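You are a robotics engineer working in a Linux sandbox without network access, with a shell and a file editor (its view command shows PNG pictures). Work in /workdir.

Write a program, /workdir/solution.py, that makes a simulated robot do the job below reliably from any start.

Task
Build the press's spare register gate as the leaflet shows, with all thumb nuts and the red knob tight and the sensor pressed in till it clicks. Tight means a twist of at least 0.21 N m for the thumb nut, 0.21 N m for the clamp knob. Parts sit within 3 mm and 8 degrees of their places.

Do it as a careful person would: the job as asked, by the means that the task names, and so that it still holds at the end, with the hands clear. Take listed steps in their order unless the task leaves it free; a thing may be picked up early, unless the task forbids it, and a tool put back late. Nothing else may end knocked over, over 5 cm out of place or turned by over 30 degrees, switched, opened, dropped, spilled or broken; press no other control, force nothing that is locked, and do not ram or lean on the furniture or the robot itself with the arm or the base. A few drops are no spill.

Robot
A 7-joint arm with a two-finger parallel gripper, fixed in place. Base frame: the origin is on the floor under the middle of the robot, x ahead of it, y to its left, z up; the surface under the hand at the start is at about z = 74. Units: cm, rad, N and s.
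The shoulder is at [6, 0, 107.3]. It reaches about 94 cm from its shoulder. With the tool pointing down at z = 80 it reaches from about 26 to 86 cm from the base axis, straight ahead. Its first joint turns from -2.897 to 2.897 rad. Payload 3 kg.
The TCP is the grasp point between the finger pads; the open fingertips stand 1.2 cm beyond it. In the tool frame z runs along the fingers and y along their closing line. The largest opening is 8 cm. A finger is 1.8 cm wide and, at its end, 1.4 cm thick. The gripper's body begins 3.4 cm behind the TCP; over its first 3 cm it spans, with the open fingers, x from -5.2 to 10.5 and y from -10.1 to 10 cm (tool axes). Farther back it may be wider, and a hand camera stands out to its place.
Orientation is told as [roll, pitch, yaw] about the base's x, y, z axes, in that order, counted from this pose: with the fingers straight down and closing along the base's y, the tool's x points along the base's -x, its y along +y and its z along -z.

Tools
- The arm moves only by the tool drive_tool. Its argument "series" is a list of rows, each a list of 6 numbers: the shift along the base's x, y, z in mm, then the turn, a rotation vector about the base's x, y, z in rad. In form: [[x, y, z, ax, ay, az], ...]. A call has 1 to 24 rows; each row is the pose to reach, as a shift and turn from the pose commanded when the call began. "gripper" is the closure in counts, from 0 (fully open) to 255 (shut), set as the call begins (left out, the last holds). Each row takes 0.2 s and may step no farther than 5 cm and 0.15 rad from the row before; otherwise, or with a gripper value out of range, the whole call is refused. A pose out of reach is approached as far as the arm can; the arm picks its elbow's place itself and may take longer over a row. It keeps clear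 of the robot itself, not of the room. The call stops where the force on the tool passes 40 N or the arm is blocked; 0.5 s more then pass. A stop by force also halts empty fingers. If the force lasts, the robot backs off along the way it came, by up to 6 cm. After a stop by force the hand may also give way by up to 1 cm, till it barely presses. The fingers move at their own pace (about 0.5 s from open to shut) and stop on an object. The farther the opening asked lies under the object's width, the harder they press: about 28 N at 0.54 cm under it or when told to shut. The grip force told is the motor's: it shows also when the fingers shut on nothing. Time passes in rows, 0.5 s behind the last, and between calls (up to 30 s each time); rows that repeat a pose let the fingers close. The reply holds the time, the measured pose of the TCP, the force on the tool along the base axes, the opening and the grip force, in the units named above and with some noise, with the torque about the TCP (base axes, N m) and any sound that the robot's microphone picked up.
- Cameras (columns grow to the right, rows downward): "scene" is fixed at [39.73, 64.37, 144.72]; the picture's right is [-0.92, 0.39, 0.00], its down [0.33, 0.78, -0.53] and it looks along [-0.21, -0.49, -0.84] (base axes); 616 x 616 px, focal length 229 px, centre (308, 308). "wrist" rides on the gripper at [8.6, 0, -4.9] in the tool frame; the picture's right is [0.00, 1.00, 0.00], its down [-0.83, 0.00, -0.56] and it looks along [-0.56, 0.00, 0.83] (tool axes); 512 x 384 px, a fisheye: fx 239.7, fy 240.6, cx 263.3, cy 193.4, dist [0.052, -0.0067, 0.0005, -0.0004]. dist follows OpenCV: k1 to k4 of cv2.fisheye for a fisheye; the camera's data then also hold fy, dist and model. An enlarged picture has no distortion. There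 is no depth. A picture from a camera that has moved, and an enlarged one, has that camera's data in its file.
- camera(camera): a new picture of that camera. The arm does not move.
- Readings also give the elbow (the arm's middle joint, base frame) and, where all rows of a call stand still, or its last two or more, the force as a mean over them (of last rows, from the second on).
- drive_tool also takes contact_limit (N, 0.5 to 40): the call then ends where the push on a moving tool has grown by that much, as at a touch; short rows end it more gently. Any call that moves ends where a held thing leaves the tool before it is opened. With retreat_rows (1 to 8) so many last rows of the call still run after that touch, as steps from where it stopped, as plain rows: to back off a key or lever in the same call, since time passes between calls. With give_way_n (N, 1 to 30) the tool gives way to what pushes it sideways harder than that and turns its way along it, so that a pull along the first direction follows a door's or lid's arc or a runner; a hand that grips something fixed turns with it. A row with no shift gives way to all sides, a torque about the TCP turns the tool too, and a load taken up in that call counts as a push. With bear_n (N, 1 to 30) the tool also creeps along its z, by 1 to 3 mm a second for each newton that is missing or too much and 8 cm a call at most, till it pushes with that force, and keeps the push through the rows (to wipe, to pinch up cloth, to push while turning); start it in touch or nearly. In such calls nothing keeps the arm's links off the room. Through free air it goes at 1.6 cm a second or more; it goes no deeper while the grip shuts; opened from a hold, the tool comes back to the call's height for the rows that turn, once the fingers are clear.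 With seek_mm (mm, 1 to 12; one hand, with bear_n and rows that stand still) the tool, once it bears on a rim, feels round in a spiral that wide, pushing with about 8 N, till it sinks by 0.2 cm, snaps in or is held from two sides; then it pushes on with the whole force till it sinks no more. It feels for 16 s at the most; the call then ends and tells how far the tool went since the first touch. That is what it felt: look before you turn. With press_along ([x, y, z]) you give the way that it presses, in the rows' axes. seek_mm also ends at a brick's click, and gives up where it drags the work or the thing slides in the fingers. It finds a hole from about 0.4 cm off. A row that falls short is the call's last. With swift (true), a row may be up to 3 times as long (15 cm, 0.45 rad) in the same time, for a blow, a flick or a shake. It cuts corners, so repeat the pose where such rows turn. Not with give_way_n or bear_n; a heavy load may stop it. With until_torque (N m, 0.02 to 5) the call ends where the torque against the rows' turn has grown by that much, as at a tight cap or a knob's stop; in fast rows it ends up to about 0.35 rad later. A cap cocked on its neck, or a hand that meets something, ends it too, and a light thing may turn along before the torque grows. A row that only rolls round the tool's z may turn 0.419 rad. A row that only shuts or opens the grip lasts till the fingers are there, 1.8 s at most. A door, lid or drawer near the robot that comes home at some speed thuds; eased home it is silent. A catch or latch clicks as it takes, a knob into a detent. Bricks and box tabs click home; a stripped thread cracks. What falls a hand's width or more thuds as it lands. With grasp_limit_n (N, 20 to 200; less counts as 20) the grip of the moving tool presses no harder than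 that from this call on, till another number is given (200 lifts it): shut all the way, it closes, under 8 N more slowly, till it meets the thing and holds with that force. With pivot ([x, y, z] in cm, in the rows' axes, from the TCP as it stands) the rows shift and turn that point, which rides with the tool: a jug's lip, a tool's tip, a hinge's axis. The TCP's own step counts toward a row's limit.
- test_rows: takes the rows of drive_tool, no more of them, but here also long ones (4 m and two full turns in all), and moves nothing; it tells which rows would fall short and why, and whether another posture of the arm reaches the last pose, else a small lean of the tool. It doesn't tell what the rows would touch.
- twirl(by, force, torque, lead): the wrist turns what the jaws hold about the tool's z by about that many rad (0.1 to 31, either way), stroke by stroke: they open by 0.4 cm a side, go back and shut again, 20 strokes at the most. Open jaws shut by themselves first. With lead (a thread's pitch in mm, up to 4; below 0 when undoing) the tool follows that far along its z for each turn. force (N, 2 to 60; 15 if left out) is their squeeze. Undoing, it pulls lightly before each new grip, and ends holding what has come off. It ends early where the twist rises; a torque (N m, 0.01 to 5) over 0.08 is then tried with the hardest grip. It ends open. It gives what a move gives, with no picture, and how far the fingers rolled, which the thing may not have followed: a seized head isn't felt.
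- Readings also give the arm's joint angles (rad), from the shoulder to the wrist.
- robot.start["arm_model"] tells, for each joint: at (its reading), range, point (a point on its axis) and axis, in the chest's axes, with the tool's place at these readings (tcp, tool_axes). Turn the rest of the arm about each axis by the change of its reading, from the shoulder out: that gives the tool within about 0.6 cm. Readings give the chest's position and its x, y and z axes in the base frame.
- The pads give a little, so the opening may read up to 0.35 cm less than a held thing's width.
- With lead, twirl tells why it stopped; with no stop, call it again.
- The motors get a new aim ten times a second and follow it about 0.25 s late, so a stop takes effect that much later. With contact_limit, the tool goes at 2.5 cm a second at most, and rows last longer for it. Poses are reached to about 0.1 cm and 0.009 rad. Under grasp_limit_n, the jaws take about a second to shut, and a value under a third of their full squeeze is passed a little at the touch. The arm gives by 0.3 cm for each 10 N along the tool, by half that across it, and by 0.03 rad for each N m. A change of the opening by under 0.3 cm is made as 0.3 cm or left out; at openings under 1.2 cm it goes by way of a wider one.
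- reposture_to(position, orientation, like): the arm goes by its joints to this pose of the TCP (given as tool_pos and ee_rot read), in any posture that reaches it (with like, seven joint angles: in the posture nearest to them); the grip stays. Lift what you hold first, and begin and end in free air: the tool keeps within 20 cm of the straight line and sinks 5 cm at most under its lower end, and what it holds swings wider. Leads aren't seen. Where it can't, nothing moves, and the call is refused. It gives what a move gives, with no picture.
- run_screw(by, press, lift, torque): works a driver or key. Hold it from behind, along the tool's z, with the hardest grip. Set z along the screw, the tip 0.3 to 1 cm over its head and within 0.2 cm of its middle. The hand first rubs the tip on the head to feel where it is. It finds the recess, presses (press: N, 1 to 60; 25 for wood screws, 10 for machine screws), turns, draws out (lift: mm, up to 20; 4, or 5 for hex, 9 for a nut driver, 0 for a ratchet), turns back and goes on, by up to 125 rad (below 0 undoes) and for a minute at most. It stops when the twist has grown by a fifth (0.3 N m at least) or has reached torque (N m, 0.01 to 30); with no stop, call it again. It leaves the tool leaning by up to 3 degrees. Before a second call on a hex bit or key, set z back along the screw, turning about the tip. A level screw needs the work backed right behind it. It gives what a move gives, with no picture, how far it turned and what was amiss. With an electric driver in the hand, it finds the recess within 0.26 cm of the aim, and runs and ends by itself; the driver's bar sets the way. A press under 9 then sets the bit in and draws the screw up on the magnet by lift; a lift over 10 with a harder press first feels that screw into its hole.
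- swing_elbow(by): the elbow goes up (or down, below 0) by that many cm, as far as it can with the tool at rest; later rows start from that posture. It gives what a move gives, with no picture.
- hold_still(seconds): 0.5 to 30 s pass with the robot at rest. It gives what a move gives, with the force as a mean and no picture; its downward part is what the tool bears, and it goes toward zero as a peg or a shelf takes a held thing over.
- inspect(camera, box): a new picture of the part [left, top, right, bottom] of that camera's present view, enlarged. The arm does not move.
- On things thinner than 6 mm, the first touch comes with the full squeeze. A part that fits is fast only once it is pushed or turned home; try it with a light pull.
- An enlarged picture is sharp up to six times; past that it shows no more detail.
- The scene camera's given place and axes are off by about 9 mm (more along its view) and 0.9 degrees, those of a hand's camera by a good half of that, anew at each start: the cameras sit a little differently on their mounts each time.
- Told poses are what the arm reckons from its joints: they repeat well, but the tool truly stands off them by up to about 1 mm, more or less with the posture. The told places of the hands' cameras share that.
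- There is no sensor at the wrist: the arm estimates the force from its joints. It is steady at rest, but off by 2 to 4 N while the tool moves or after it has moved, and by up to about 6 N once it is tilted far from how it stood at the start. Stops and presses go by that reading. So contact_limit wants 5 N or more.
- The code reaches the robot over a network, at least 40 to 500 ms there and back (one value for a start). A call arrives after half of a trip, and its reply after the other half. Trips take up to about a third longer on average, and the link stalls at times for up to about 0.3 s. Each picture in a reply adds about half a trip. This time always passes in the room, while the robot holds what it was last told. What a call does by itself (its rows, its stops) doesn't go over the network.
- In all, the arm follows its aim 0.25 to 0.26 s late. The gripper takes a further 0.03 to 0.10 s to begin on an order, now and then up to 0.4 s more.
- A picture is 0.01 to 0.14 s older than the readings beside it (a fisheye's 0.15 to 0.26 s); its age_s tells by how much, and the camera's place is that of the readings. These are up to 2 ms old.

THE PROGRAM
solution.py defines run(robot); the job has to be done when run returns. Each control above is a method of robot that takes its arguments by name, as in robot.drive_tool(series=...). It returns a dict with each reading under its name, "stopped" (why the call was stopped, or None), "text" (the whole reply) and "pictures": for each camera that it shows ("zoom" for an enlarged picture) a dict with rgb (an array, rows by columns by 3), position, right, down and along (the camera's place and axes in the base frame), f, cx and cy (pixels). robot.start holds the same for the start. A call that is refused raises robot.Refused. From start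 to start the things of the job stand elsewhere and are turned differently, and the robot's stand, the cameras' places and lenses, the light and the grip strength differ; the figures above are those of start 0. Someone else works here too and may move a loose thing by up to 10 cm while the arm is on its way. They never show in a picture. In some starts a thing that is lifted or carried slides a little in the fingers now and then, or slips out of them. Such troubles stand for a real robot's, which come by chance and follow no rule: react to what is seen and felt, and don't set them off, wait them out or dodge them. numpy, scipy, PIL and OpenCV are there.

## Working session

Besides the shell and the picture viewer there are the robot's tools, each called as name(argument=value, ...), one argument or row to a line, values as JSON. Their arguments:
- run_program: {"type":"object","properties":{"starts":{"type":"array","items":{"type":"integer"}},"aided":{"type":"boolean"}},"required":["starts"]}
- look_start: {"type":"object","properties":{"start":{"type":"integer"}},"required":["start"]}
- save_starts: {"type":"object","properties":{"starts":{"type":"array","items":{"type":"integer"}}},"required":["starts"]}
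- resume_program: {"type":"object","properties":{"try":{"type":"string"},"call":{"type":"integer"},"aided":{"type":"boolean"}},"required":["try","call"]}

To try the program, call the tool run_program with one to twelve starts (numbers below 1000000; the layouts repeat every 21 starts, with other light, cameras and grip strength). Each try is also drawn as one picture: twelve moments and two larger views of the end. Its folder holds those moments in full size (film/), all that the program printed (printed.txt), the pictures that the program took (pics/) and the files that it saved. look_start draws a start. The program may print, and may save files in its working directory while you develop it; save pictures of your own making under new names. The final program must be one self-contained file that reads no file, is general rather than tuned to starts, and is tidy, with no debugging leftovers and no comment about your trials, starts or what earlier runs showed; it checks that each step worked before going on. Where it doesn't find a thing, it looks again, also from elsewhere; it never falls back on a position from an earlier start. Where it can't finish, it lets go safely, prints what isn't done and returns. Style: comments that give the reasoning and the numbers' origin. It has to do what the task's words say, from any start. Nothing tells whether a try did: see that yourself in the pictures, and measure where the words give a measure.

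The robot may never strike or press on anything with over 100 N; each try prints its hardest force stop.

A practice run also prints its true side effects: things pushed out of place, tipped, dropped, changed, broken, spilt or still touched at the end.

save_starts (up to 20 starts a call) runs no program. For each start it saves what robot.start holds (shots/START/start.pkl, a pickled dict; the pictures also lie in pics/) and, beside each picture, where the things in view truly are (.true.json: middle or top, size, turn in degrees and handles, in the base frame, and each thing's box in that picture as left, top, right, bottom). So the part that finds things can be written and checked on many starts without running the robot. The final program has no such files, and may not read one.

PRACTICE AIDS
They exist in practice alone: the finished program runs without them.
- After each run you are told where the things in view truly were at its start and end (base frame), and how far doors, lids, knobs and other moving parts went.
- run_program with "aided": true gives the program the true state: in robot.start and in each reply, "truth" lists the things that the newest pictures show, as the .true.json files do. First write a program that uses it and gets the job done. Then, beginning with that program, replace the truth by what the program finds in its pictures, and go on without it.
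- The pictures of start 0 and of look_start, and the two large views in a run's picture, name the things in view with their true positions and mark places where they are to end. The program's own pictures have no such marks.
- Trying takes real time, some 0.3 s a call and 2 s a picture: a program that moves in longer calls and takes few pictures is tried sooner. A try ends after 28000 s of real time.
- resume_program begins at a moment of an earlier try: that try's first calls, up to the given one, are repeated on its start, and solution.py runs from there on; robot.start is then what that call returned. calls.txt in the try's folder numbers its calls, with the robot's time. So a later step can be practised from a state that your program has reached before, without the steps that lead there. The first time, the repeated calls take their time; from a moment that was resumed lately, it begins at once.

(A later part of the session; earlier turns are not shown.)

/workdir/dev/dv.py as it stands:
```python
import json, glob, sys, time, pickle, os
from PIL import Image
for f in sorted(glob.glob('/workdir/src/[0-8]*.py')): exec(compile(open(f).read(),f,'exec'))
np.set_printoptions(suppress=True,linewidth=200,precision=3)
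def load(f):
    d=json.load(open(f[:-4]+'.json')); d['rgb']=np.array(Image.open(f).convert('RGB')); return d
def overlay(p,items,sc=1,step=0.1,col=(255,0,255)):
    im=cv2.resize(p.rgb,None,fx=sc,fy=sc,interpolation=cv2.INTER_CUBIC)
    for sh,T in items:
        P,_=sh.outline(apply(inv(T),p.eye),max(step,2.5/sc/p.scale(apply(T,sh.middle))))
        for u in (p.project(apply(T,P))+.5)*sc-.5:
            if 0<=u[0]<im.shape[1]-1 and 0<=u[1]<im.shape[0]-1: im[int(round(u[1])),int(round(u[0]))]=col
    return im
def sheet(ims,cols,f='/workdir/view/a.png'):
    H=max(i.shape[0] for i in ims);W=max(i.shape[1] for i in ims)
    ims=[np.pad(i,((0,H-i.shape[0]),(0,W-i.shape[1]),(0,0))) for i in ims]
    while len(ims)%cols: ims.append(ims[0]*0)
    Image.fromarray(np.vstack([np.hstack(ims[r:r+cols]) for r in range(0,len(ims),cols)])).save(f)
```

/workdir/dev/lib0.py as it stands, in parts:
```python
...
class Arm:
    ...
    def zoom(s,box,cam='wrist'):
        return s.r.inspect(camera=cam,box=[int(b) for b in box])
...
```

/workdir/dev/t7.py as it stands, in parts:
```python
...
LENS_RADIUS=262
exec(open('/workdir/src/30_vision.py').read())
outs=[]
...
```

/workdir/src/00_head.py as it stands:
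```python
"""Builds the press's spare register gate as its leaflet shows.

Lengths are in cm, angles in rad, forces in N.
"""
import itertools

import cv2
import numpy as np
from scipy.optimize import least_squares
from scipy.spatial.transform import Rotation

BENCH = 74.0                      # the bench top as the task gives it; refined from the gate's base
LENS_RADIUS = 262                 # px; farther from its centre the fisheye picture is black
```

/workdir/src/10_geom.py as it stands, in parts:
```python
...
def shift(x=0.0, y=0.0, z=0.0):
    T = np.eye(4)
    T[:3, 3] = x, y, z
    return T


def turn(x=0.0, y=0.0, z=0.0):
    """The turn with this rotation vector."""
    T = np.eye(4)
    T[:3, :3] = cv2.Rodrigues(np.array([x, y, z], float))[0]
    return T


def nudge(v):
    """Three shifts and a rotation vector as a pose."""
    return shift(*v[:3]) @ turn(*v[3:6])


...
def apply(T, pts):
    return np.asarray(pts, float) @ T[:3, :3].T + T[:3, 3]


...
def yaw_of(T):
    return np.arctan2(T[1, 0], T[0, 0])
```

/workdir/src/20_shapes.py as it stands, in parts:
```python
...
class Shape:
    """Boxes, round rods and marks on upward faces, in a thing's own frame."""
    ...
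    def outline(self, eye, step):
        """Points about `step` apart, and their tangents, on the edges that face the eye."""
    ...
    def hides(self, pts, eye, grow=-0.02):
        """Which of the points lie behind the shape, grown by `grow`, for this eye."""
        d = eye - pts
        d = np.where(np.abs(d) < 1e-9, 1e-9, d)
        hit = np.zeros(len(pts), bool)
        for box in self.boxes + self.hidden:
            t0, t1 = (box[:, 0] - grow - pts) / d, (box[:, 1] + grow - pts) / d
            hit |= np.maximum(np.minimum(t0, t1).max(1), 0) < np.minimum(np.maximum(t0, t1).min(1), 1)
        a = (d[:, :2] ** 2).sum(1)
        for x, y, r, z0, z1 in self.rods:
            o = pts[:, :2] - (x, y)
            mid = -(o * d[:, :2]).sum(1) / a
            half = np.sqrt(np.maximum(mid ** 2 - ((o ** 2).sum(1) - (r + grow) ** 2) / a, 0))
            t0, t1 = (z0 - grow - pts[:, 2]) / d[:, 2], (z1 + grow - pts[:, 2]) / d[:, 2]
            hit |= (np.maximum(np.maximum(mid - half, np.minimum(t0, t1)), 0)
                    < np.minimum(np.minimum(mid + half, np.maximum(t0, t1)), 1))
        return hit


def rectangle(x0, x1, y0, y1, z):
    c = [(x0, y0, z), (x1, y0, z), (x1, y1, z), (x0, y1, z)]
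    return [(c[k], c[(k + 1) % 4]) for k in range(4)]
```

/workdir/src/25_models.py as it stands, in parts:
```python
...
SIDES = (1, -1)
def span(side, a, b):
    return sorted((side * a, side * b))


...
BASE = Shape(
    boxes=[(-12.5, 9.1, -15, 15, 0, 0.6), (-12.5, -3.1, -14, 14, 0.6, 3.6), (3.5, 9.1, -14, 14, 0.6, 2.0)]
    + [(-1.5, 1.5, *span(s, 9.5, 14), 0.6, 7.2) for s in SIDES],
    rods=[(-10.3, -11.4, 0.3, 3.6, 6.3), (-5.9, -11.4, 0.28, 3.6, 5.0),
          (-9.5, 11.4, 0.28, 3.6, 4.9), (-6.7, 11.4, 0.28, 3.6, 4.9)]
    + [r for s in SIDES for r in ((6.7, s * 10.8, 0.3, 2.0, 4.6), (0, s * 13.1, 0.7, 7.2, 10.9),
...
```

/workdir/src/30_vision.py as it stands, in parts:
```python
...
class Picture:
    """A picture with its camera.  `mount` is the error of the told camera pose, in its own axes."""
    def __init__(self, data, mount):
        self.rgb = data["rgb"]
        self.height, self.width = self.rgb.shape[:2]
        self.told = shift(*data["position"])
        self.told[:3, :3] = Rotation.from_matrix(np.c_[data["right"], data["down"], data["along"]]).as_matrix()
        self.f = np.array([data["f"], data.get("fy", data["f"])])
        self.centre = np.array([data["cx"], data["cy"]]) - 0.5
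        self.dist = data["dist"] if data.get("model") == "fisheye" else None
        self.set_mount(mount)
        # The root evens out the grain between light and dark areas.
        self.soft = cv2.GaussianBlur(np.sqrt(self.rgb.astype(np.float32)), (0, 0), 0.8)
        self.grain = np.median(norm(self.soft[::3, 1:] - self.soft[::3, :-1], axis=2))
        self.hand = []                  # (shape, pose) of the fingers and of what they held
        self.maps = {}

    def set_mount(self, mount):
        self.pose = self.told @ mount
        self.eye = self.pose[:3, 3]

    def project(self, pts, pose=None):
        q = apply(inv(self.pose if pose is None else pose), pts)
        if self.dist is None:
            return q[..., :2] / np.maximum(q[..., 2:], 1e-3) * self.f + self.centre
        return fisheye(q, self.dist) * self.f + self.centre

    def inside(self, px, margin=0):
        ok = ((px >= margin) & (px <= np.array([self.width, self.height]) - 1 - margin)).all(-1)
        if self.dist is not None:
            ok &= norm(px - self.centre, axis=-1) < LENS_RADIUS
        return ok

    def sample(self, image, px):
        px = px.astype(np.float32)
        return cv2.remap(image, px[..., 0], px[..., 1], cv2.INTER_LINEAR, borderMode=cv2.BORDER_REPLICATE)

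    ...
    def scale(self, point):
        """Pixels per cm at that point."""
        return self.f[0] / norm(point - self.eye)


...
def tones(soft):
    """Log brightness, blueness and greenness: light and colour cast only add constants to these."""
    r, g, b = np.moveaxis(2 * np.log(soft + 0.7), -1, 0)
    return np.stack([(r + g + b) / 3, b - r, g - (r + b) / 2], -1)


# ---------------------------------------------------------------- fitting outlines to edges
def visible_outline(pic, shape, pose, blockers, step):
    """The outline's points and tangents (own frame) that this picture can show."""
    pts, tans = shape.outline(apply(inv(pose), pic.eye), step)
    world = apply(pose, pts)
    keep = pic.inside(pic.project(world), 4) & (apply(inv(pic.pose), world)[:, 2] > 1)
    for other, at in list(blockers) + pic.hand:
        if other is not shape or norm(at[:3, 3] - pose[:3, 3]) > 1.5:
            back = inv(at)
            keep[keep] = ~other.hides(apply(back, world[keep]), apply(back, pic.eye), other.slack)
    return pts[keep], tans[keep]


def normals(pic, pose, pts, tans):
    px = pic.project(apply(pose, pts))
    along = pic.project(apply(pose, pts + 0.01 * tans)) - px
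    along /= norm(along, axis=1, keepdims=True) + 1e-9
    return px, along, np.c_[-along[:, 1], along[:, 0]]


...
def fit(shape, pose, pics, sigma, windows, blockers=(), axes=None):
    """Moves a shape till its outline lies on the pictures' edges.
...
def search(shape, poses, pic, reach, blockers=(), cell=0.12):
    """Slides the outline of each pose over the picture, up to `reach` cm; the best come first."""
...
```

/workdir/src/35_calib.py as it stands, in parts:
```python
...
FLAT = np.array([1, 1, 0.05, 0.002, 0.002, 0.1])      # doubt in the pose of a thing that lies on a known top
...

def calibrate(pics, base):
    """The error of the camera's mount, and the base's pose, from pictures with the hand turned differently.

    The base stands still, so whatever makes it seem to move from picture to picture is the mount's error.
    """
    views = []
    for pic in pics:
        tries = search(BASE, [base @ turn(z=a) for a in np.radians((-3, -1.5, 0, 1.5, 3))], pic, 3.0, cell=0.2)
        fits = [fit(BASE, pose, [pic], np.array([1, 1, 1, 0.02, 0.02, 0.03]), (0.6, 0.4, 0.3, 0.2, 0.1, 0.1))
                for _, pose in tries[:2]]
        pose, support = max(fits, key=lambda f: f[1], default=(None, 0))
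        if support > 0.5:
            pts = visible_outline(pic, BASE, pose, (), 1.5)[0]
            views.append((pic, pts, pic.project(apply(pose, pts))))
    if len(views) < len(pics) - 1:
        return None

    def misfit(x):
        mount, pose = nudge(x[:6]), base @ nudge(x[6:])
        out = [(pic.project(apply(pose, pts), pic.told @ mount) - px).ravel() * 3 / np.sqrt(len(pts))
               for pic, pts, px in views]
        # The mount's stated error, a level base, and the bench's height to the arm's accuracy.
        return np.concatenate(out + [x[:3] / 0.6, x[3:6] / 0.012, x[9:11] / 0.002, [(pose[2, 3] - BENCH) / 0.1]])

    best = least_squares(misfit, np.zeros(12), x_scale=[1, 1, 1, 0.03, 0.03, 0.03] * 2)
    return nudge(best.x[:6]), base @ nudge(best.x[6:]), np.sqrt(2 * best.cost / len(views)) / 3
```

View /workdir/view/a.png

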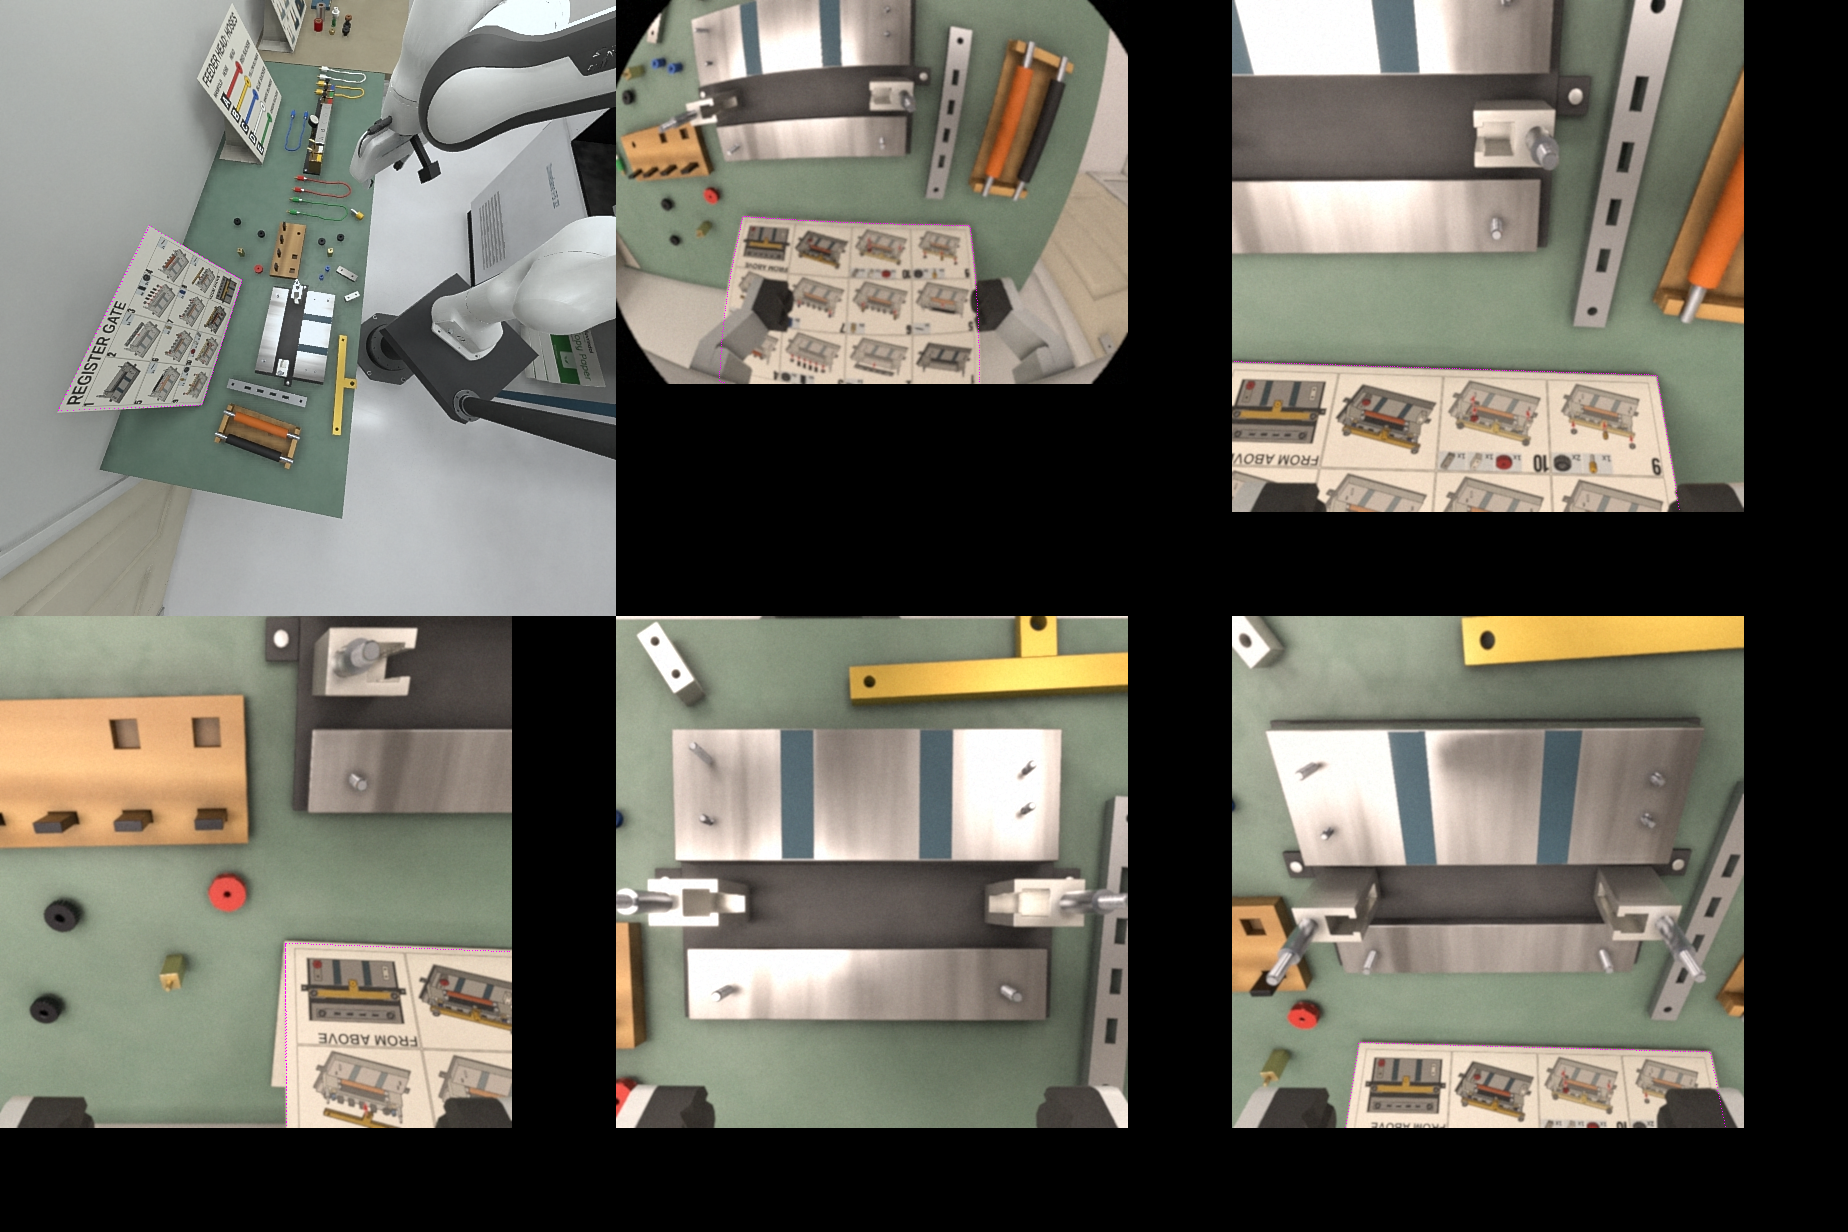

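```bash
cd /workdir && python - <<'E'
import re
s=open('src/20_shapes.py').read()
s=s.replace('''        return hit


def rectangle''','''        return hit

    def distance(self, pts):
        """How far each point is from the shape; below zero inside."""
        best = np.full(len(pts), np.inf)
        for box in self.boxes + self.hidden:
            out = np.abs(pts - box.mean(1)) - (box[:, 1] - box[:, 0]) / 2
            best = np.minimum(best, norm(np.maximum(out, 0), axis=1) + np.minimum(out.max(1), 0))
        for x, y, r, z0, z1 in self.rods:
            side, end = np.hypot(pts[:, 0] - x, pts[:, 1] - y) - r, np.abs(pts[:, 2] - (z0 + z1) / 2) - (z1 - z0) / 2
            best = np.minimum(best, np.hypot(np.maximum(side, 0), np.maximum(end, 0))
                              + np.minimum(np.maximum(side, end), 0))
        return best

    @functools.cache
    def skin(self, step):
        """Points on the surface, at most `step` apart."""
        def ticks(a, b):
            return np.linspace(a, b, int(np.ceil((b - a) / step)) + 1)

        pts = []
        for box in self.boxes + self.hidden:
            grid = np.stack(np.meshgrid(*(ticks(*ends) for ends in box)), -1).reshape(-1, 3)
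            pts.append(grid[((grid == box[:, 0]) | (grid == box[:, 1])).any(1)])
        for x, y, r, z0, z1 in self.rods:
            for radius in ticks(0, r):
                a = np.linspace(0, 2 * np.pi, max(8, int(8 * radius / step)), endpoint=False)
                pts += [np.c_[x + radius * np.cos(a), y + radius * np.sin(a), 0 * a + z]
                        for z in (ticks(z0, z1) if radius == r else (z0, z1))]
        pts = np.unique(np.vstack(pts), axis=0)
        return pts[self.distance(pts) > -0.01]


def rectangle''')
open('src/20_shapes.py','w').write(s)
s=open('src/00_head.py').read().replace('import itertools','import functools\nimport itertools')
open('src/00_head.py','w').write(s)
s=open('src/25_models.py').read()
s+='''

UPRIGHT, FLIPPED, ON_SIDE, ON_END = np.eye(4), turn(x=np.pi), turn(x=np.pi / 2), turn(y=np.pi / 2)


class Kind:
    """A sort of thing: its shape, its colour and the ways it can rest.

    colour is the mean and the spread of its tones against the bench's (see Picture.tones).
    spins is how often it looks the same in a turn about its own z; 0 stands for round.
    """

    def __init__(self, name, shape, colour, spins, rests=(UPRIGHT,)):
        self.name, self.shape, self.spins = name, shape, spins
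        self.colour = np.array(colour, float).reshape(2, 3)
        self.rests = []                 # each with its middle over the origin and its foot at z = 0
        for rest in rests:
            pts = apply(rest, shape.skin(2.0))
            self.rests.append(shift(*-(pts.min(0) + pts.max(0))[:2] / 2, -pts[:, 2].min()) @ rest)

    def likeness(self, tones):
        return np.exp(-0.5 * (((tones - self.colour[0]) / self.colour[1]) ** 4).sum(-1))


BLACK = (-1.0, 0.0, -0.18, 0.8, 0.35, 0.12)
STEEL = (0.5, -0.04, -0.18, 0.8, 0.25, 0.09)
WOOD = (0.2, -0.85, -0.07, 0.9, 0.35, 0.12)
SLOTS = (-6, -2, 2, 6)
ROLLER = Shape(rods=[(0, 0, 1.2, -8, 8), (0, 0, 0.6, 8, 11.6), (0, 0, 0.6, -11.6, -8)])

BAR = Kind("head stop bar", Shape(
    boxes=[(-12.4, 12.4, -1.4, 1.4, 0, 1.4)], rings=[(s * 10.8, 0, 1.4, 0.44) for s in SIDES],
    lines=[l for x in SLOTS for l in rectangle(x - 1.04, x + 1.04, -0.44, 0.44, 1.4)]), STEEL, 2, (UPRIGHT, ON_SIDE))
FINGER = Kind("stop finger", Shape(boxes=[(-1, 1, -0.4, 0.4, 0, 4)]), BLACK, 2, (UPRIGHT, ON_SIDE, ON_END))
NUT = Kind("thumb nut", Shape(rods=[(0, 0, 1.3, 0, 1.55)], rings=[(0, 0, 1.55, 0.45)]), BLACK, 0, (UPRIGHT, ON_SIDE))
DRIVE = Kind("drive roller", ROLLER, (0, -1.7, -0.1, 0.9, 0.55, 0.2), 0, (ON_END,))
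PINCH = Kind("pinch roller", ROLLER, BLACK, 0, (ON_END,))
BLOCK = Kind("bearing block", Shape(boxes=[(-0.82, 0.82, -0.82, 0.82, 0, 3.3)], rods=[(0, 0, 0.24, 3.3, 4.5)]),
             (0, -0.7, 0.05, 1.2, 0.45, 0.22), 4, (UPRIGHT, ON_SIDE))
SPRING = Kind("pinch spring", Shape(rods=[(0, 0, 0.8, 0, 2.0)], rings=[(0, 0, 2.0, 0.39)]),
              (-0.3, 1.2, -0.2, 1.0, 0.7, 0.3), 0, (UPRIGHT, ON_SIDE))
BRIDGE = Kind("bridge bar", Shape(
    boxes=[(-14.6, 14.6, -1.2, 1.2, 0, 1.2), (-1.35, 1.35, 1.2, 5.2, 0, 1.2)],
    rings=[(s * 13.1, 0, 1.2, 0.46) for s in SIDES] + [(0, 3.8, 1.2, 0.68)]), (0.2, -1.3, 0.25, 1.0, 0.55, 0.2), 1)
SENSOR = Kind("sheet sensor", Shape(rods=[(0, 0, 0.6, 0, 3.0), (0, 0, 1.1, 3.0, 5.55)]),
              (-0.2, -2.0, 0.6, 1.0, 0.8, 0.35), 0, (ON_END, FLIPPED))
PAD = Kind("jogger pad", Shape(boxes=[(-2.5, 2.5, -0.9, 0.9, 0, 2.2)], rings=[(s * 1.4, 0, 2.2, 0.35) for s in SIDES]),
           STEEL, 2, (UPRIGHT, ON_SIDE, ON_END))
GUIDE = Kind("side guide", Shape(boxes=[(-3.8, 3.8, -1.2, 1.2, 0, 1.4)], rings=[(s * 2.2, 0, 1.4, 0.38) for s in SIDES]),
             STEEL, 2, (UPRIGHT, ON_SIDE))
KNOB = Kind("clamp knob", Shape(rods=[(0, 0, 1.55, 0, 1.55)], rings=[(0, 0, 1.55, 0.38)]),
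            (-0.2, -1.2, -0.75, 1.0, 0.6, 0.35), 0, (UPRIGHT, ON_SIDE))

RACK = Kind("rack", Shape(
    boxes=[(-11, 11, -5, 5, 0, 1.8)], rings=[(-7, 2.8, 1.8, 0.67)],
    lines=[l for x in (2.8, 8.4) for l in rectangle(x - 0.93, x + 0.93, 1.87, 3.73, 1.8)]), WOOD, 1)
RACK_SEATS = [shift(x, -2.8, 0.6) for x in (-8.4, -2.8, 2.8, 8.4)]
CRADLE = Kind("cradle", Shape(
    boxes=[(-11, 11, -5, 5, 0, 0.6)]
    + [(*span(s, 9.6, 11), *y, 0.6, 3.0) for s in SIDES for y in ((-5, -3.65), (-2.35, 2.35), (3.65, 5))]), WOOD, 2)
CRADLE_SEATS = [shift(0, s * 3, 2.6) @ ON_END for s in SIDES]
# An A3 board that leans back at 60 degrees, its lower edge 0.7 cm over the bench.
LEAFLET = Kind("leaflet", Shape(boxes=[(0, 29.7, -21, 21, -0.4, 0)], slack=0.8), (0.5, -0.15, -0.15, 0.6, 0.2, 0.08), 1)
LEAFLET.rests = [shift(z=0.7) @ turn(y=-np.pi / 3)]


@functools.cache
def hand_shape(opening):
    """The hand in the tool's frame, from the task's figures and from side views in the scene camera."""
    h = opening / 2
    fingers = [box for s in SIDES for box in ((-0.9, 0.9, *span(s, h, h + 1.45), -0.7, 1.2),
                                              (-1.0, 1.0, *span(s, h + 0.6, h + 2.1), -1.4, -0.7),
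                                              (-1.05, 1.05, *span(s, h + 1.2, h + 2.75), -3.4, -1.4))]
    body = [(-2.1, 2.1, -10.2, 10.2, -5.5, -3.4), (-3.0, 3.0, -10.4, 10.4, -11, -5.5), (-5.2, -2.5, -2, 2, -8.4, -4.5)]
    camera = [(7.2, 11.1, -1.7, 1.7, -8.3, -4.7), (3, 8, -0.6, 0.6, -10, -7)]
    wrist = [(-6, 8, -9, 9, -15.5, -10)]
    return (Shape(hidden=fingers + body + camera + wrist, rods=[(0, 0, 12, -28, -15.5)]),
            Shape(hidden=fingers + body[:1], slack=0.15))
'''
open('src/25_models.py','w').write(s)
E
cd dev && cat > t14.py <<'E'
from dv import *
cal=pickle.load(open('views008.pkl','rb'))
K={k.name:k for k in (BAR,FINGER,NUT,DRIVE,PINCH,BLOCK,SPRING,BRIDGE,SENSOR,PAD,GUIDE,KNOB)}
S={}
for s in range(10):
    _,M,B=cal[s]
    pics=[Picture(load(f),M) for f in sorted(glob.glob(f'../runs/008_start{s}/pics/*zoom.png'))]
    T={}
    for cam in ['scene','wrist']:
        for t in json.load(open(f'../shots/{s}/pics/000_{cam}.true.json'))['things']: T[(t['name'],tuple(t['centre']))]=t
    row=[]
    for p in pics:
        t=tones(p.soft[::4,::4]).reshape(-1,3); g=t[(t[:,2]>0.1)&(abs(t[:,1])<.45)]; p.b=np.median(g,0); row.append(p.b)
    print(s,np.mean(row,0),np.std(row,0))
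    for t in T.values():
        k=K[t['name']]; r=k.rests[0]; 
        c=np.array(t['centre']); P=shift(*c)@turn(z=np.radians(t['yaw']))@shift(*-apply(r,k.shape.middle))@r
        for p in pics:
            if not p.inside(p.project(c),30): continue
            Q,sup=fit(k.shape,P,[p],FLAT*[.3,.3,1,1,1,.2],(.4,.2,.1))
            if sup<.6: continue
            pts=k.shape.skin(.4); pts=pts+(k.shape.middle-pts)*.25
            if k.shape is ROLLER: pts=pts[abs(pts[:,2])<7]
            u=p.project(apply(Q,pts)); u=u[p.inside(u)]
            S.setdefault(k.name,[]).append(tones(p.sample(p.soft,u[None]))[0]-p.b)
for n,v in S.items():
    a=np.vstack(v); m=np.array([np.median(x,0) for x in v])
    print(n.ljust(14),len(v),*[np.percentile(a[:,i],[10,50,90]).round(2) for i in range(3)],'|',m.min(0).round(2),m.max(0).round(2))
E
python t14.py
```

```text
0 [5.001 0.011 0.135] [0.092 0.002 0.006]
1 [ 4.913 -0.053  0.13 ] [0.042 0.006 0.005]
2 [4.921 0.048 0.111] [0.106 0.002 0.004]
3 [ 4.951 -0.072  0.114] [0.068 0.003 0.003]
4 [ 4.908 -0.001  0.119] [0.09  0.003 0.004]
5 [ 4.891 -0.009  0.11 ] [0.083 0.005 0.003]
6 [ 4.8   -0.057  0.108] [0.127 0.004 0.002]
7 [4.867 0.137 0.127] [0.072 0.003 0.006]
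8 [5.005 0.061 0.126] [0.084 0.003 0.005]
9 [4.867 0.165 0.118] [0.046 0.007 0.005]
drive roller   10 [-0.33 -0.15 -0.06] [-1.55 -1.42 -1.25] [-0.09 -0.03  0.01] | [-0.17 -1.44 -0.05] [-0.12 -1.38 -0.  ]
pinch roller   10 [-1.22 -0.91 -0.74] [-0.15 -0.07 -0.04] [-0.15 -0.13 -0.11] | [-0.94 -0.08 -0.14] [-0.86 -0.06 -0.11]
head stop bar  49 [-0.67  0.13  0.47] [-0.06 -0.03  0.01] [-0.13 -0.12 -0.06] | [-0.32 -0.06 -0.13] [ 0.72  0.   -0.11]
stop finger    64 [-1.38 -0.94 -0.52] [-0.91 -0.74 -0.03] [-0.15 -0.04  0.01] | [-1.44 -0.89 -0.14] [-0.09 -0.1  -0.02]
bearing block  54 [-0.54 -0.12  0.53] [-0.62 -0.4  -0.19] [-0.07  0.01  0.11] | [-0.62 -0.52 -0.11] [ 0.7  -0.08  0.11]
pinch spring   40 [-0.92 -0.31  0.04] [0.56 0.8  1.04] [-0.19 -0.17 -0.13] | [-0.7   0.48 -0.19] [ 0.14  0.96 -0.15]
clamp knob     36 [-0.91 -0.2   0.08] [-1.21 -1.   -0.74] [-0.58 -0.52 -0.41] | [-0.54 -1.27 -0.6 ] [ 0.21 -0.66 -0.38]
sheet sensor   18 [-0.34  0.12  0.44] [-1.7  -0.97 -0.06] [-0.11  0.22  0.5 ] | [-0.07 -1.38 -0.12] [ 0.22 -0.04  0.34]
thumb nut      9 [-1.66 -0.97 -0.77] [-0.03 -0.    0.05] [-0.17 -0.14 -0.01] | [-1.07 -0.01 -0.15] [-0.81  0.01 -0.12]
```

```bash
cd /workdir && python - <<'E'
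s=open('src/25_models.py').read()
for a,b in [('BLACK = (-1.0, 0.0, -0.18, 0.8, 0.35, 0.12)','BLACK = (-1.1, -0.04, -0.11, 0.7, 0.25, 0.12)'),
('STEEL = (0.5, -0.04, -0.18, 0.8, 0.25, 0.09)','STEEL = (0.4, -0.03, -0.13, 0.8, 0.16, 0.07)'),
('WOOD = (0.2, -0.85, -0.07, 0.9, 0.35, 0.12)','WOOD = (0.0, -0.72, -0.05, 0.8, 0.28, 0.1)'),
('(0, -1.7, -0.1, 0.9, 0.55, 0.2)','(-0.15, -1.42, -0.03, 0.7, 0.35, 0.15)'),
('(0, -0.7, 0.05, 1.2, 0.45, 0.22)','(0, -0.45, 0.02, 0.9, 0.28, 0.15)'),
('(-0.3, 1.2, -0.2, 1.0, 0.7, 0.3)','(-0.3, 0.8, -0.17, 0.9, 0.5, 0.15)'),
('(0.2, -1.3, 0.25, 1.0, 0.55, 0.2)','(0.2, -1.05, 0.17, 0.8, 0.45, 0.15)'),
('(-0.2, -2.0, 0.6, 1.0, 0.8, 0.35)','(0, -1.5, 0.35, 0.8, 0.55, 0.25)'),
('(-0.2, -1.2, -0.75, 1.0, 0.6, 0.35)','(-0.3, -1.0, -0.5, 0.9, 0.45, 0.22)'),
('(0.5, -0.15, -0.15, 0.6, 0.2, 0.08)','(0.4, -0.12, -0.1, 0.6, 0.16, 0.07)'),
('rods=[(0, 0, 0.6, 0, 3.0), (0, 0, 1.1, 3.0, 5.55)]','rods=[(0, 0, 1.1, 3.0, 5.55), (0, 0, 0.6, 0, 3.0)]'),
('''        self.rests = []    ''','''        self.core = Shape(boxes=shape.boxes) if shape.boxes else Shape(rods=shape.rods[:1])     # what has that colour
        self.rests = []    '''),
('shape.skin(2.0)','shape.skin(0.5)'),
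('''LEAFLET.rests = [shift(z=0.7) @ turn(y=-np.pi / 3)]
''','''LEAFLET.rests = [shift(z=0.7) @ turn(y=-np.pi / 3)]
LEAFLET.core = Shape(boxes=[(0, 4, -21, 21, -0.4, 0)])      # seen from above, only its foot lies where it seems to
GATE = Kind("base", BASE, STEEL, 1)
''')]:
    assert a in s,a; s=s.replace(a,b)
open('src/25_models.py','w').write(s)
s=open('src/35_calib.py').read()
i=s.index('def calibrate')
s=s[:i]+'''def calibrate(pics, base):
    """The error of the camera's mount, and the base's pose, from pictures with the hand turned differently.

    The base stands still, so whatever makes it seem to move from picture to picture is the mount's error.
    Returns the mount, the base's pose and the remaining misfit in pixels.
    """
    def misfit(x):
        pose = base @ nudge(x[6:])
        out = [(pic.project(apply(pose, pts), pic.told @ nudge(x[:6])) - px).ravel() * 3 / np.sqrt(len(pts))
               for pic, pts, px in views]
        # The mount's stated error, a level base, and the bench's height to the arm's accuracy.
        return np.concatenate(out + [x[:3] / 0.6, x[3:6] / 0.012, x[9:11] / 0.002, [(pose[2, 3] - BENCH) / 0.1]])

    x = np.zeros(12)
    for first in (True, False, False):          # each round starts the outlines nearer to their edges
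        views = []
        for pic in pics:
            pic.set_mount(nudge(x[:6]))
            starts = [base @ nudge(x[6:])]
            if first:
                turned = [base @ turn(z=a) for a in np.radians((-3, -1.5, 0, 1.5, 3))]
                starts = [pose for _, pose in search(BASE, turned, pic, 3.0, cell=0.2)[:2]]
            fits = [fit(BASE, pose, [pic], np.array([1, 1, 1, 0.02, 0.02, 0.03]), (0.6, 0.4, 0.3, 0.2, 0.1, 0.1))
                    for pose in starts]
            pose, support = max(fits, key=lambda f: f[1], default=(None, 0))
            if support > 0.5:
                pts = visible_outline(pic, BASE, pose, (), 1.5)[0]
                views.append((pic, pts, pic.project(apply(pose, pts))))
        if len(views) < len(pics) - 1:
            return np.eye(4), base, np.inf
        best = least_squares(misfit, x, x_scale=[1, 1, 1, 0.03, 0.03, 0.03] * 2)
        x = best.x
    for pic in pics:
        pic.set_mount(nudge(x[:6]))
    return nudge(x[:6]), base @ nudge(x[6:]), np.sqrt(2 * best.cost / len(views)) / 3
'''
open('src/35_calib.py','w').write(s)
s=open('src/30_vision.py').read()
old=s[s.index('def visible_outline'):s.index('def normals')]
new='''def in_sight(pic, pts, blockers, margin=4):
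    """Which of the points are in the picture and behind nothing."""
    keep = pic.inside(pic.project(pts), margin) & (apply(inv(pic.pose), pts)[:, 2] > 1)
    rays = pts - pic.eye
    rays /= norm(rays, axis=1, keepdims=True)
    for shape, pose in list(blockers) + pic.hand:
        near = keep & (norm(np.cross(rays, apply(pose, shape.middle) - pic.eye), axis=1) < shape.size / 2 + 0.5)
        if near.any():
            back = inv(pose)
            keep[near] = ~shape.hides(apply(back, pts[near]), apply(back, pic.eye), shape.slack)
    return keep


def visible_outline(pic, shape, pose, blockers, step):
    """The outline's points and tangents (own frame) that this picture can show."""
    pts, tans = shape.outline(apply(inv(pose), pic.eye), step)
    keep = in_sight(pic, apply(pose, pts), blockers)
    return pts[keep], tans[keep]


'''
s=s.replace(old,new).replace("# (shape, pose) of the fingers and of what they held","# (shape, pose) of the fingers")
open('src/30_vision.py','w').write(s)
E
cat > src/40_scene.py <<'E'


# ---------------------------------------------------------------- what lies where
class Thing:
    def __init__(self, kind, pose):
        self.kind, self.shape, self.pose = kind, kind.shape, pose
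        self.seated = False             # built into the gate

    @property
    def middle(self):
        return apply(self.pose, self.shape.middle)


class TopView:
    """The bench from straight above, pieced together from the steepest picture of each spot."""
    CELL = 0.25

    def __init__(self, pics, low, high, level):
        self.xs, self.ys = (np.arange(a, b, self.CELL) for a, b in zip(low, high))
        self.grid = np.stack(np.broadcast_arrays(self.xs[None], self.ys[:, None], level), -1)
        self.tones = np.full(self.grid.shape, 9.0, np.float32)          # like nothing
        self.source = np.full(self.grid.shape[:2], -1)
        self.pics = pics
        best = np.zeros(self.grid.shape[:2])
        for k, pic in enumerate(pics):
            steep = (pic.eye[2] - level) / norm(self.grid - pic.eye, axis=2)
            use = steep > np.maximum(best, 0.4)
            use[use] = in_sight(pic, self.grid[use], (), 1)
            self.tones[use] = tones(pic.sample(pic.soft, pic.project(self.grid)))[use]
            best[use], self.source[use] = steep[use], k

    def covered(self, thing):
        """The cells in which that thing shows."""
        out = np.zeros(self.source.shape, bool)
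        near = norm(self.grid - thing.middle, axis=2) < thing.shape.size + 1
        back = inv(thing.pose)
        for k, pic in enumerate(self.pics):
            use = near & (self.source == k)
            if use.any():
                below = self.grid[use] + (self.grid[use] - pic.eye) * 0.1
                out[use] = thing.shape.hides(apply(back, below), apply(back, pic.eye), 0.1)
        return out

    def peaks(self, like, kind, rest, count):
        """The places and turns at which the kind's footprint covers its colour best."""
        n = int((kind.shape.size / 2 + 1.5) / self.CELL)
        k = np.arange(-n, n + 1) * self.CELL
        under = np.stack(np.broadcast_arrays(k[None], k[:, None], -1.0), -1).reshape(-1, 3)
        inner, outer = (kind.core.hides(apply(inv(rest), under), apply(inv(rest), (0, 0, 1e4)), grow) for grow in (0, 0.8))
        rim = outer & ~inner
        stamp = (inner / inner.sum() - 0.6 * rim / rim.sum()).reshape(len(k), -1).astype(np.float32)
        best, yaws = np.full(like.shape, -1.0), np.zeros(like.shape)
        for yaw in kind.yaws(rest, 1.5):
            turned = cv2.warpAffine(stamp, cv2.getRotationMatrix2D((n, n), -np.degrees(yaw), 1), stamp.shape)
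            match = cv2.filter2D(like, -1, turned, borderType=cv2.BORDER_CONSTANT)
            yaws[match > best] = yaw
            best = np.maximum(best, match)
        found = []
        while len(found) < count and best.max() > 0.08:
            i, j = np.unravel_index(best.argmax(), best.shape)
            found.append((self.xs[j], self.ys[i], yaws[i, j]))
            best[np.hypot(self.xs[None] - self.xs[j], self.ys[:, None] - self.ys[i]) < 1.5 + 0.08 * kind.shape.size] = 0
        return found


class Scene:
    """All that is known to be on the bench."""

    def __init__(self, base, pics):
        self.base = Thing(GATE, base)
        self.things = [self.base]
        self.bench = base[2, 3]
        # Round the base most of the ground is bare, and greener than anything that lies on it.
        view = TopView(pics, base[:2, 3] - 30, base[:2, 3] + 30, self.bench)
        ground = view.tones[(view.source >= 0) & ~view.covered(self.base)]
        self.bench_tone = np.median(ground[ground[:, 2] > np.percentile(ground[:, 2], 85) - 0.04], 0)

    def of(self, kind):
        return [t for t in self.things if t.kind is kind]

    def blockers(self, *but):
        return [(t.shape, t.pose) for t in self.things if t not in but]

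    def level(self, x, y):
        """The height of what a thing would rest on there."""
        z = np.arange(0.05, 8, 0.1)
        column = np.c_[x + 0 * z, y + 0 * z, self.bench + z]
        inside = sum(t.shape.distance(apply(inv(t.pose), column)) < 0
                     for t in self.things if t.kind in (GATE, RACK, CRADLE))
        return self.bench + (z[inside > 0].max() + 0.05 if inside.any() else 0)

    def colour_match(self, kind, pose, pics, blockers):
        """How much of the thing's body shows in its colour."""
        pts = kind.core.skin(max(0.4, kind.core.size / 25))
        outer = apply(pose, pts)
        inner = apply(pose, pts + (kind.core.middle - pts) * (0.25 if len(kind.core.solids) == 1 else 0))
        samples = [np.zeros(3)]
        for pic in pics:
            seen = in_sight(pic, outer, blockers) & ~kind.shape.hides(pts, apply(inv(pose), pic.eye))
            if seen.any():
                samples.append(kind.likeness(tones(pic.sample(pic.soft, pic.project(inner[seen])[None]))[0] - self.bench_tone))
        return np.concatenate(samples).mean()

    def locate(self, kind, pose, pics, reach, blockers, swing=0.0, sigma=FLAT):
        """The best pose within `reach` and `swing` of the given one, and its merit from 0 to 1."""
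        pts = apply(pose, kind.core.skin(max(1.0, kind.core.size / 10)))
        shown = [in_sight(pic, pts, blockers).sum() * np.sqrt(pic.scale(pts.mean(0))) for pic in pics]
        pics = [pics[k] for k in np.argsort(shown)[::-1][:4] if shown[k] > 0.3 * max(shown)]
        if not pics:
            return pose, 0.0
        middle = shift(*apply(pose, kind.shape.middle))
        steps = int(swing * kind.shape.size / 0.5)
        turns = [middle @ turn(z=a) @ inv(middle) @ pose for a in np.linspace(-swing, swing, 2 * steps + 1) * (steps > 0)]
        fits = [fit(kind.shape, start, pics, sigma, (0.35, 0.2, 0.1, 0.1), blockers)
                for _, start in search(kind.shape, turns, pics[0], reach, blockers)[:2]]
        pose, support = max(fits, key=lambda f: f[1], default=(pose, 0.0))
        return pose, support * min(1, self.colour_match(kind, pose, pics, blockers) / 0.55)

    def find(self, kind, view, count, rests, but=()):
        """Up to `count` things of that kind that are not yet known, as (merit, pose), the best first."""
        others = [t for t in self.things if t not in but]
        like = kind.likeness(view.tones - self.bench_tone).astype(np.float32)
        for thing in others:
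            # Something may lie on the base, the rack or the cradle, but the bare bench comes first.
            like[view.covered(thing)] *= 0.4 if thing.kind in (GATE, RACK, CRADLE) else 0
        found = []
        for rest in rests:
            yaws = kind.yaws(rest, 1.5)
            swing = 0.0 if len(yaws) == 1 else yaws[1] * (2 if kind.shape.size < 8 else 1)
            for x, y, yaw in view.peaks(like, kind, rest, count + 3):
                level = self.level(x, y) if kind.shape.size < 10 else self.bench
                pose, merit = self.locate(kind, shift(x, y, level) @ turn(z=yaw) @ rest, view.pics, 1.5,
                                          self.blockers(*but), swing)
                found.append((merit, pose))
        best = []
        for merit, pose in sorted(found, key=lambda f: -f[0]):
            middle = apply(pose, kind.shape.middle)
            taken = [(t.shape, t.pose) for t in others] + [(kind.shape, p) for _, p in best]
            if merit > 0.3 and all(s.distance(apply(inv(p), middle[None]))[0] > 0 for s, p in taken):
                best.append((merit, pose))
        return best[:count]
E
python - <<'E'
s=open('/workdir/src/25_models.py').read()
s=s.replace('''    def likeness(''','''    def yaws(self, rest, step):
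        """The turns about the vertical that look different in that rest, `step` cm apart at its ends."""
        if abs(rest[2, 2]) > 0.9:
            period = 2 * np.pi / self.spins if self.spins else 0
        else:
            period = 2 * np.pi if self in (SENSOR, BLOCK, LEAFLET) else np.pi
        n = max(1, int(np.ceil(period * self.shape.size / step)))
        return np.arange(n) * period / n

    def likeness(''')
open('/workdir/src/25_models.py','w').write(s)
E
cd dev && cat > t15.py <<'E'
from dv import *
cal=pickle.load(open('views008.pkl','rb'))
ims=[]
for s in map(int,sys.argv[1:]):
    _,M,B=cal[s]
    pics=[Picture(load(f),M) for f in sorted(glob.glob(f'../runs/008_start{s}/pics/*zoom.png'))]
    for p in pics: p.hand=[(hand_shape(8.0)[1],p.told@inv(CAMERA))]
    t=time.time(); S=Scene(B,pics[:6])
    c=apply(B,[(x,y,0) for x in (-26,34) for y in (-58,52)])
    V=TopView(pics,c.min(0)[:2],c.max(0)[:2],S.bench+1); print(s,S.bench_tone,round(time.time()-t,1))
    out=''
    for k,n in [(LEAFLET,1),(RACK,1),(CRADLE,1),(BRIDGE,1),(BAR,1),(GUIDE,1),(PAD,1),(SENSOR,1),(KNOB,1),(SPRING,2),(BLOCK,2),(NUT,4)]:
        t=time.time(); r=S.find(k,V,n+1,k.rests[:1])
        out+=f'{k.name.split()[-1]} {[round(float(m),2) for m,_ in r]} {time.time()-t:.1f}s; '
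        S.things+=[Thing(k,p) for _,p in r[:n]]
        if k in (RACK,CRADLE) and r:
            for seat in (RACK_SEATS if k is RACK else CRADLE_SEATS):
                rr=[(*S.locate(kk,r[0][1]@seat,pics,.5,S.blockers()),kk) for kk in ([FINGER] if k is RACK else [DRIVE,PINCH])]
                p,m,kk=max(rr,key=lambda f:f[1]); out+=f'{kk.name[:5]} {m:.2f} '; S.things.append(Thing(kk,p))
    print(out)
    im=np.zeros(V.source.shape+(3,),np.uint8)
    for k,p in enumerate(pics): im[V.source==k]=p.sample(p.rgb,p.project(V.grid))[V.source==k]
    im=cv2.resize(im,None,fx=2,fy=2)
    for th in S.things:
        P,_=th.shape.outline(apply(inv(th.pose),th.middle+[0,0,1000]),.1); P=apply(th.pose,P)
        for x,y,_ in P:
            i,j=int((y-V.ys[0])*8+1),int((x-V.xs[0])*8+1)
            if 0<=i<im.shape[0] and 0<=j<im.shape[1]: im[i,j]=(255,0,255)
    R=cv2.getRotationMatrix2D(tuple((B[:2,3]-[V.xs[0],V.ys[0]])*8),np.degrees(yaw_of(B))-90,1); R[:,2]+=np.array([430,220])-(B[:2,3]-[V.xs[0],V.ys[0]])*8
    ims.append(cv2.warpAffine(im,R,(900,500)))
sheet(ims,2)
E
cat >> ../src/25_models.py <<'E'


CAMERA = shift(8.6, 0, -4.9)            # the wrist camera in the tool's frame: right, down, along
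CAMERA[:3, :3] = np.array([(0, 1, 0), (-0.8267, 0, -0.5627), (-0.5627, 0, 0.8267)]).T
E
python t15.py 0 1 2 3 4 5
```

```text
0 [4.93  0.01  0.141] 0.9
leaflet [0.97, 0.96] 2.4s; rack [0.82, 0.61] 1.3s; stop  0.26 stop  0.13 stop  0.08 stop  0.09 cradle [0.56, 0.46] 0.9s; pinch 0.84 drive 0.90 bar [0.95, 0.8] 1.8s; bar [0.81] 1.4s; guide [0.89] 0.7s; pad [0.78, 0.61] 0.8s; sensor [0.77, 0.59] 0.9s; knob [0.72, 0.47] 0.4s; spring [0.82, 0.75] 0.6s; block [0.81, 0.81] 0.8s; nut [0.82, 0.79, 0.75, 0.42, 0.39] 0.7s; 
1 [ 4.891 -0.055  0.134] 0.9
leaflet [0.86, 0.84] 2.4s; rack [0.61] 1.3s; stop  0.22 stop  0.09 stop  0.17 stop  0.08 cradle [0.58] 0.9s; pinch 0.96 drive 0.95 bar [0.76, 0.67] 1.7s; bar [0.65, 0.56] 1.2s; guide [0.69, 0.49] 0.9s; pad [0.79, 0.54] 0.7s; sensor [0.67, 0.52] 1.0s; knob [0.7, 0.47] 0.5s; spring [0.78, 0.55] 0.6s; block [0.82, 0.7, 0.54] 0.9s; nut [0.84, 0.74, 0.41] 0.6s; 
2 [4.896 0.045 0.108] 0.6
leaflet [1.0, 0.91] 1.8s; rack [0.83, 0.49] 1.1s; stop  0.00 stop  0.00 stop  0.00 stop  0.01 cradle [0.49, 0.46] 0.7s; pinch 0.94 drive 0.91 bar [0.93, 0.77] 1.2s; bar [0.9] 0.8s; guide [0.86] 0.5s; pad [0.92, 0.31] 0.6s; sensor [0.74, 0.49] 0.9s; knob [0.7, 0.48] 0.4s; spring [0.91, 0.91] 0.5s; block [0.85, 0.73] 0.7s; nut [0.84, 0.83, 0.82, 0.73, 0.35] 0.6s; 
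3 [ 4.935 -0.077  0.109] 0.9
leaflet [0.92, 0.86] 2.6s; rack [0.58, 0.37] 1.4s; stop  0.00 stop  0.00 stop  0.00 stop  0.00 cradle [0.54] 1.2s; pinch 0.83 drive 0.62 bar [0.95, 0.83] 2.1s; bar [0.73] 1.3s; guide [0.82] 0.8s; pad [0.62] 0.7s; sensor [0.76, 0.59] 0.8s; knob [0.65, 0.47] 0.4s; spring [0.63, 0.56] 0.6s; block [0.68, 0.64, 0.55] 0.7s; nut [0.72, 0.72, 0.69, 0.63, 0.35] 0.6s; 
4 [ 4.901 -0.003  0.12 ] 0.8
leaflet [1.0, 0.91] 2.4s; rack [0.84] 1.3s; stop  0.00 stop  0.00 stop  0.00 stop  0.00 cradle [0.54, 0.54] 0.8s; pinch 0.94 drive 0.92 bar [0.94, 0.82] 1.6s; bar [0.91, 0.3] 1.2s; guide [0.99, 0.7] 0.8s; pad [0.97, 0.57] 0.8s; sensor [0.72, 0.61] 0.9s; knob [0.78, 0.44] 0.6s; spring [0.98, 0.93] 0.7s; block [0.93, 0.86] 0.8s; nut [0.87, 0.84, 0.77, 0.73, 0.44] 0.7s; 
5 [ 4.932 -0.013  0.104] 0.6
leaflet [0.92, 0.84] 2.0s; rack [0.63, 0.61] 1.1s; stop  0.00 stop  0.00 stop  0.00 stop  0.00 cradle [0.5, 0.48] 0.7s; drive 0.00 pinch 0.14 bar [0.7, 0.57] 1.3s; bar [0.74] 1.0s; guide [0.77, 0.6] 0.8s; pad [0.64] 0.5s; sensor [0.75, 0.57] 0.7s; knob [0.58, 0.52] 0.4s; spring [0.81, 0.62] 0.6s; block [0.68, 0.58, 0.38] 0.7s; nut [0.84, 0.8, 0.76, 0.49, 0.48] 0.5s; 
```

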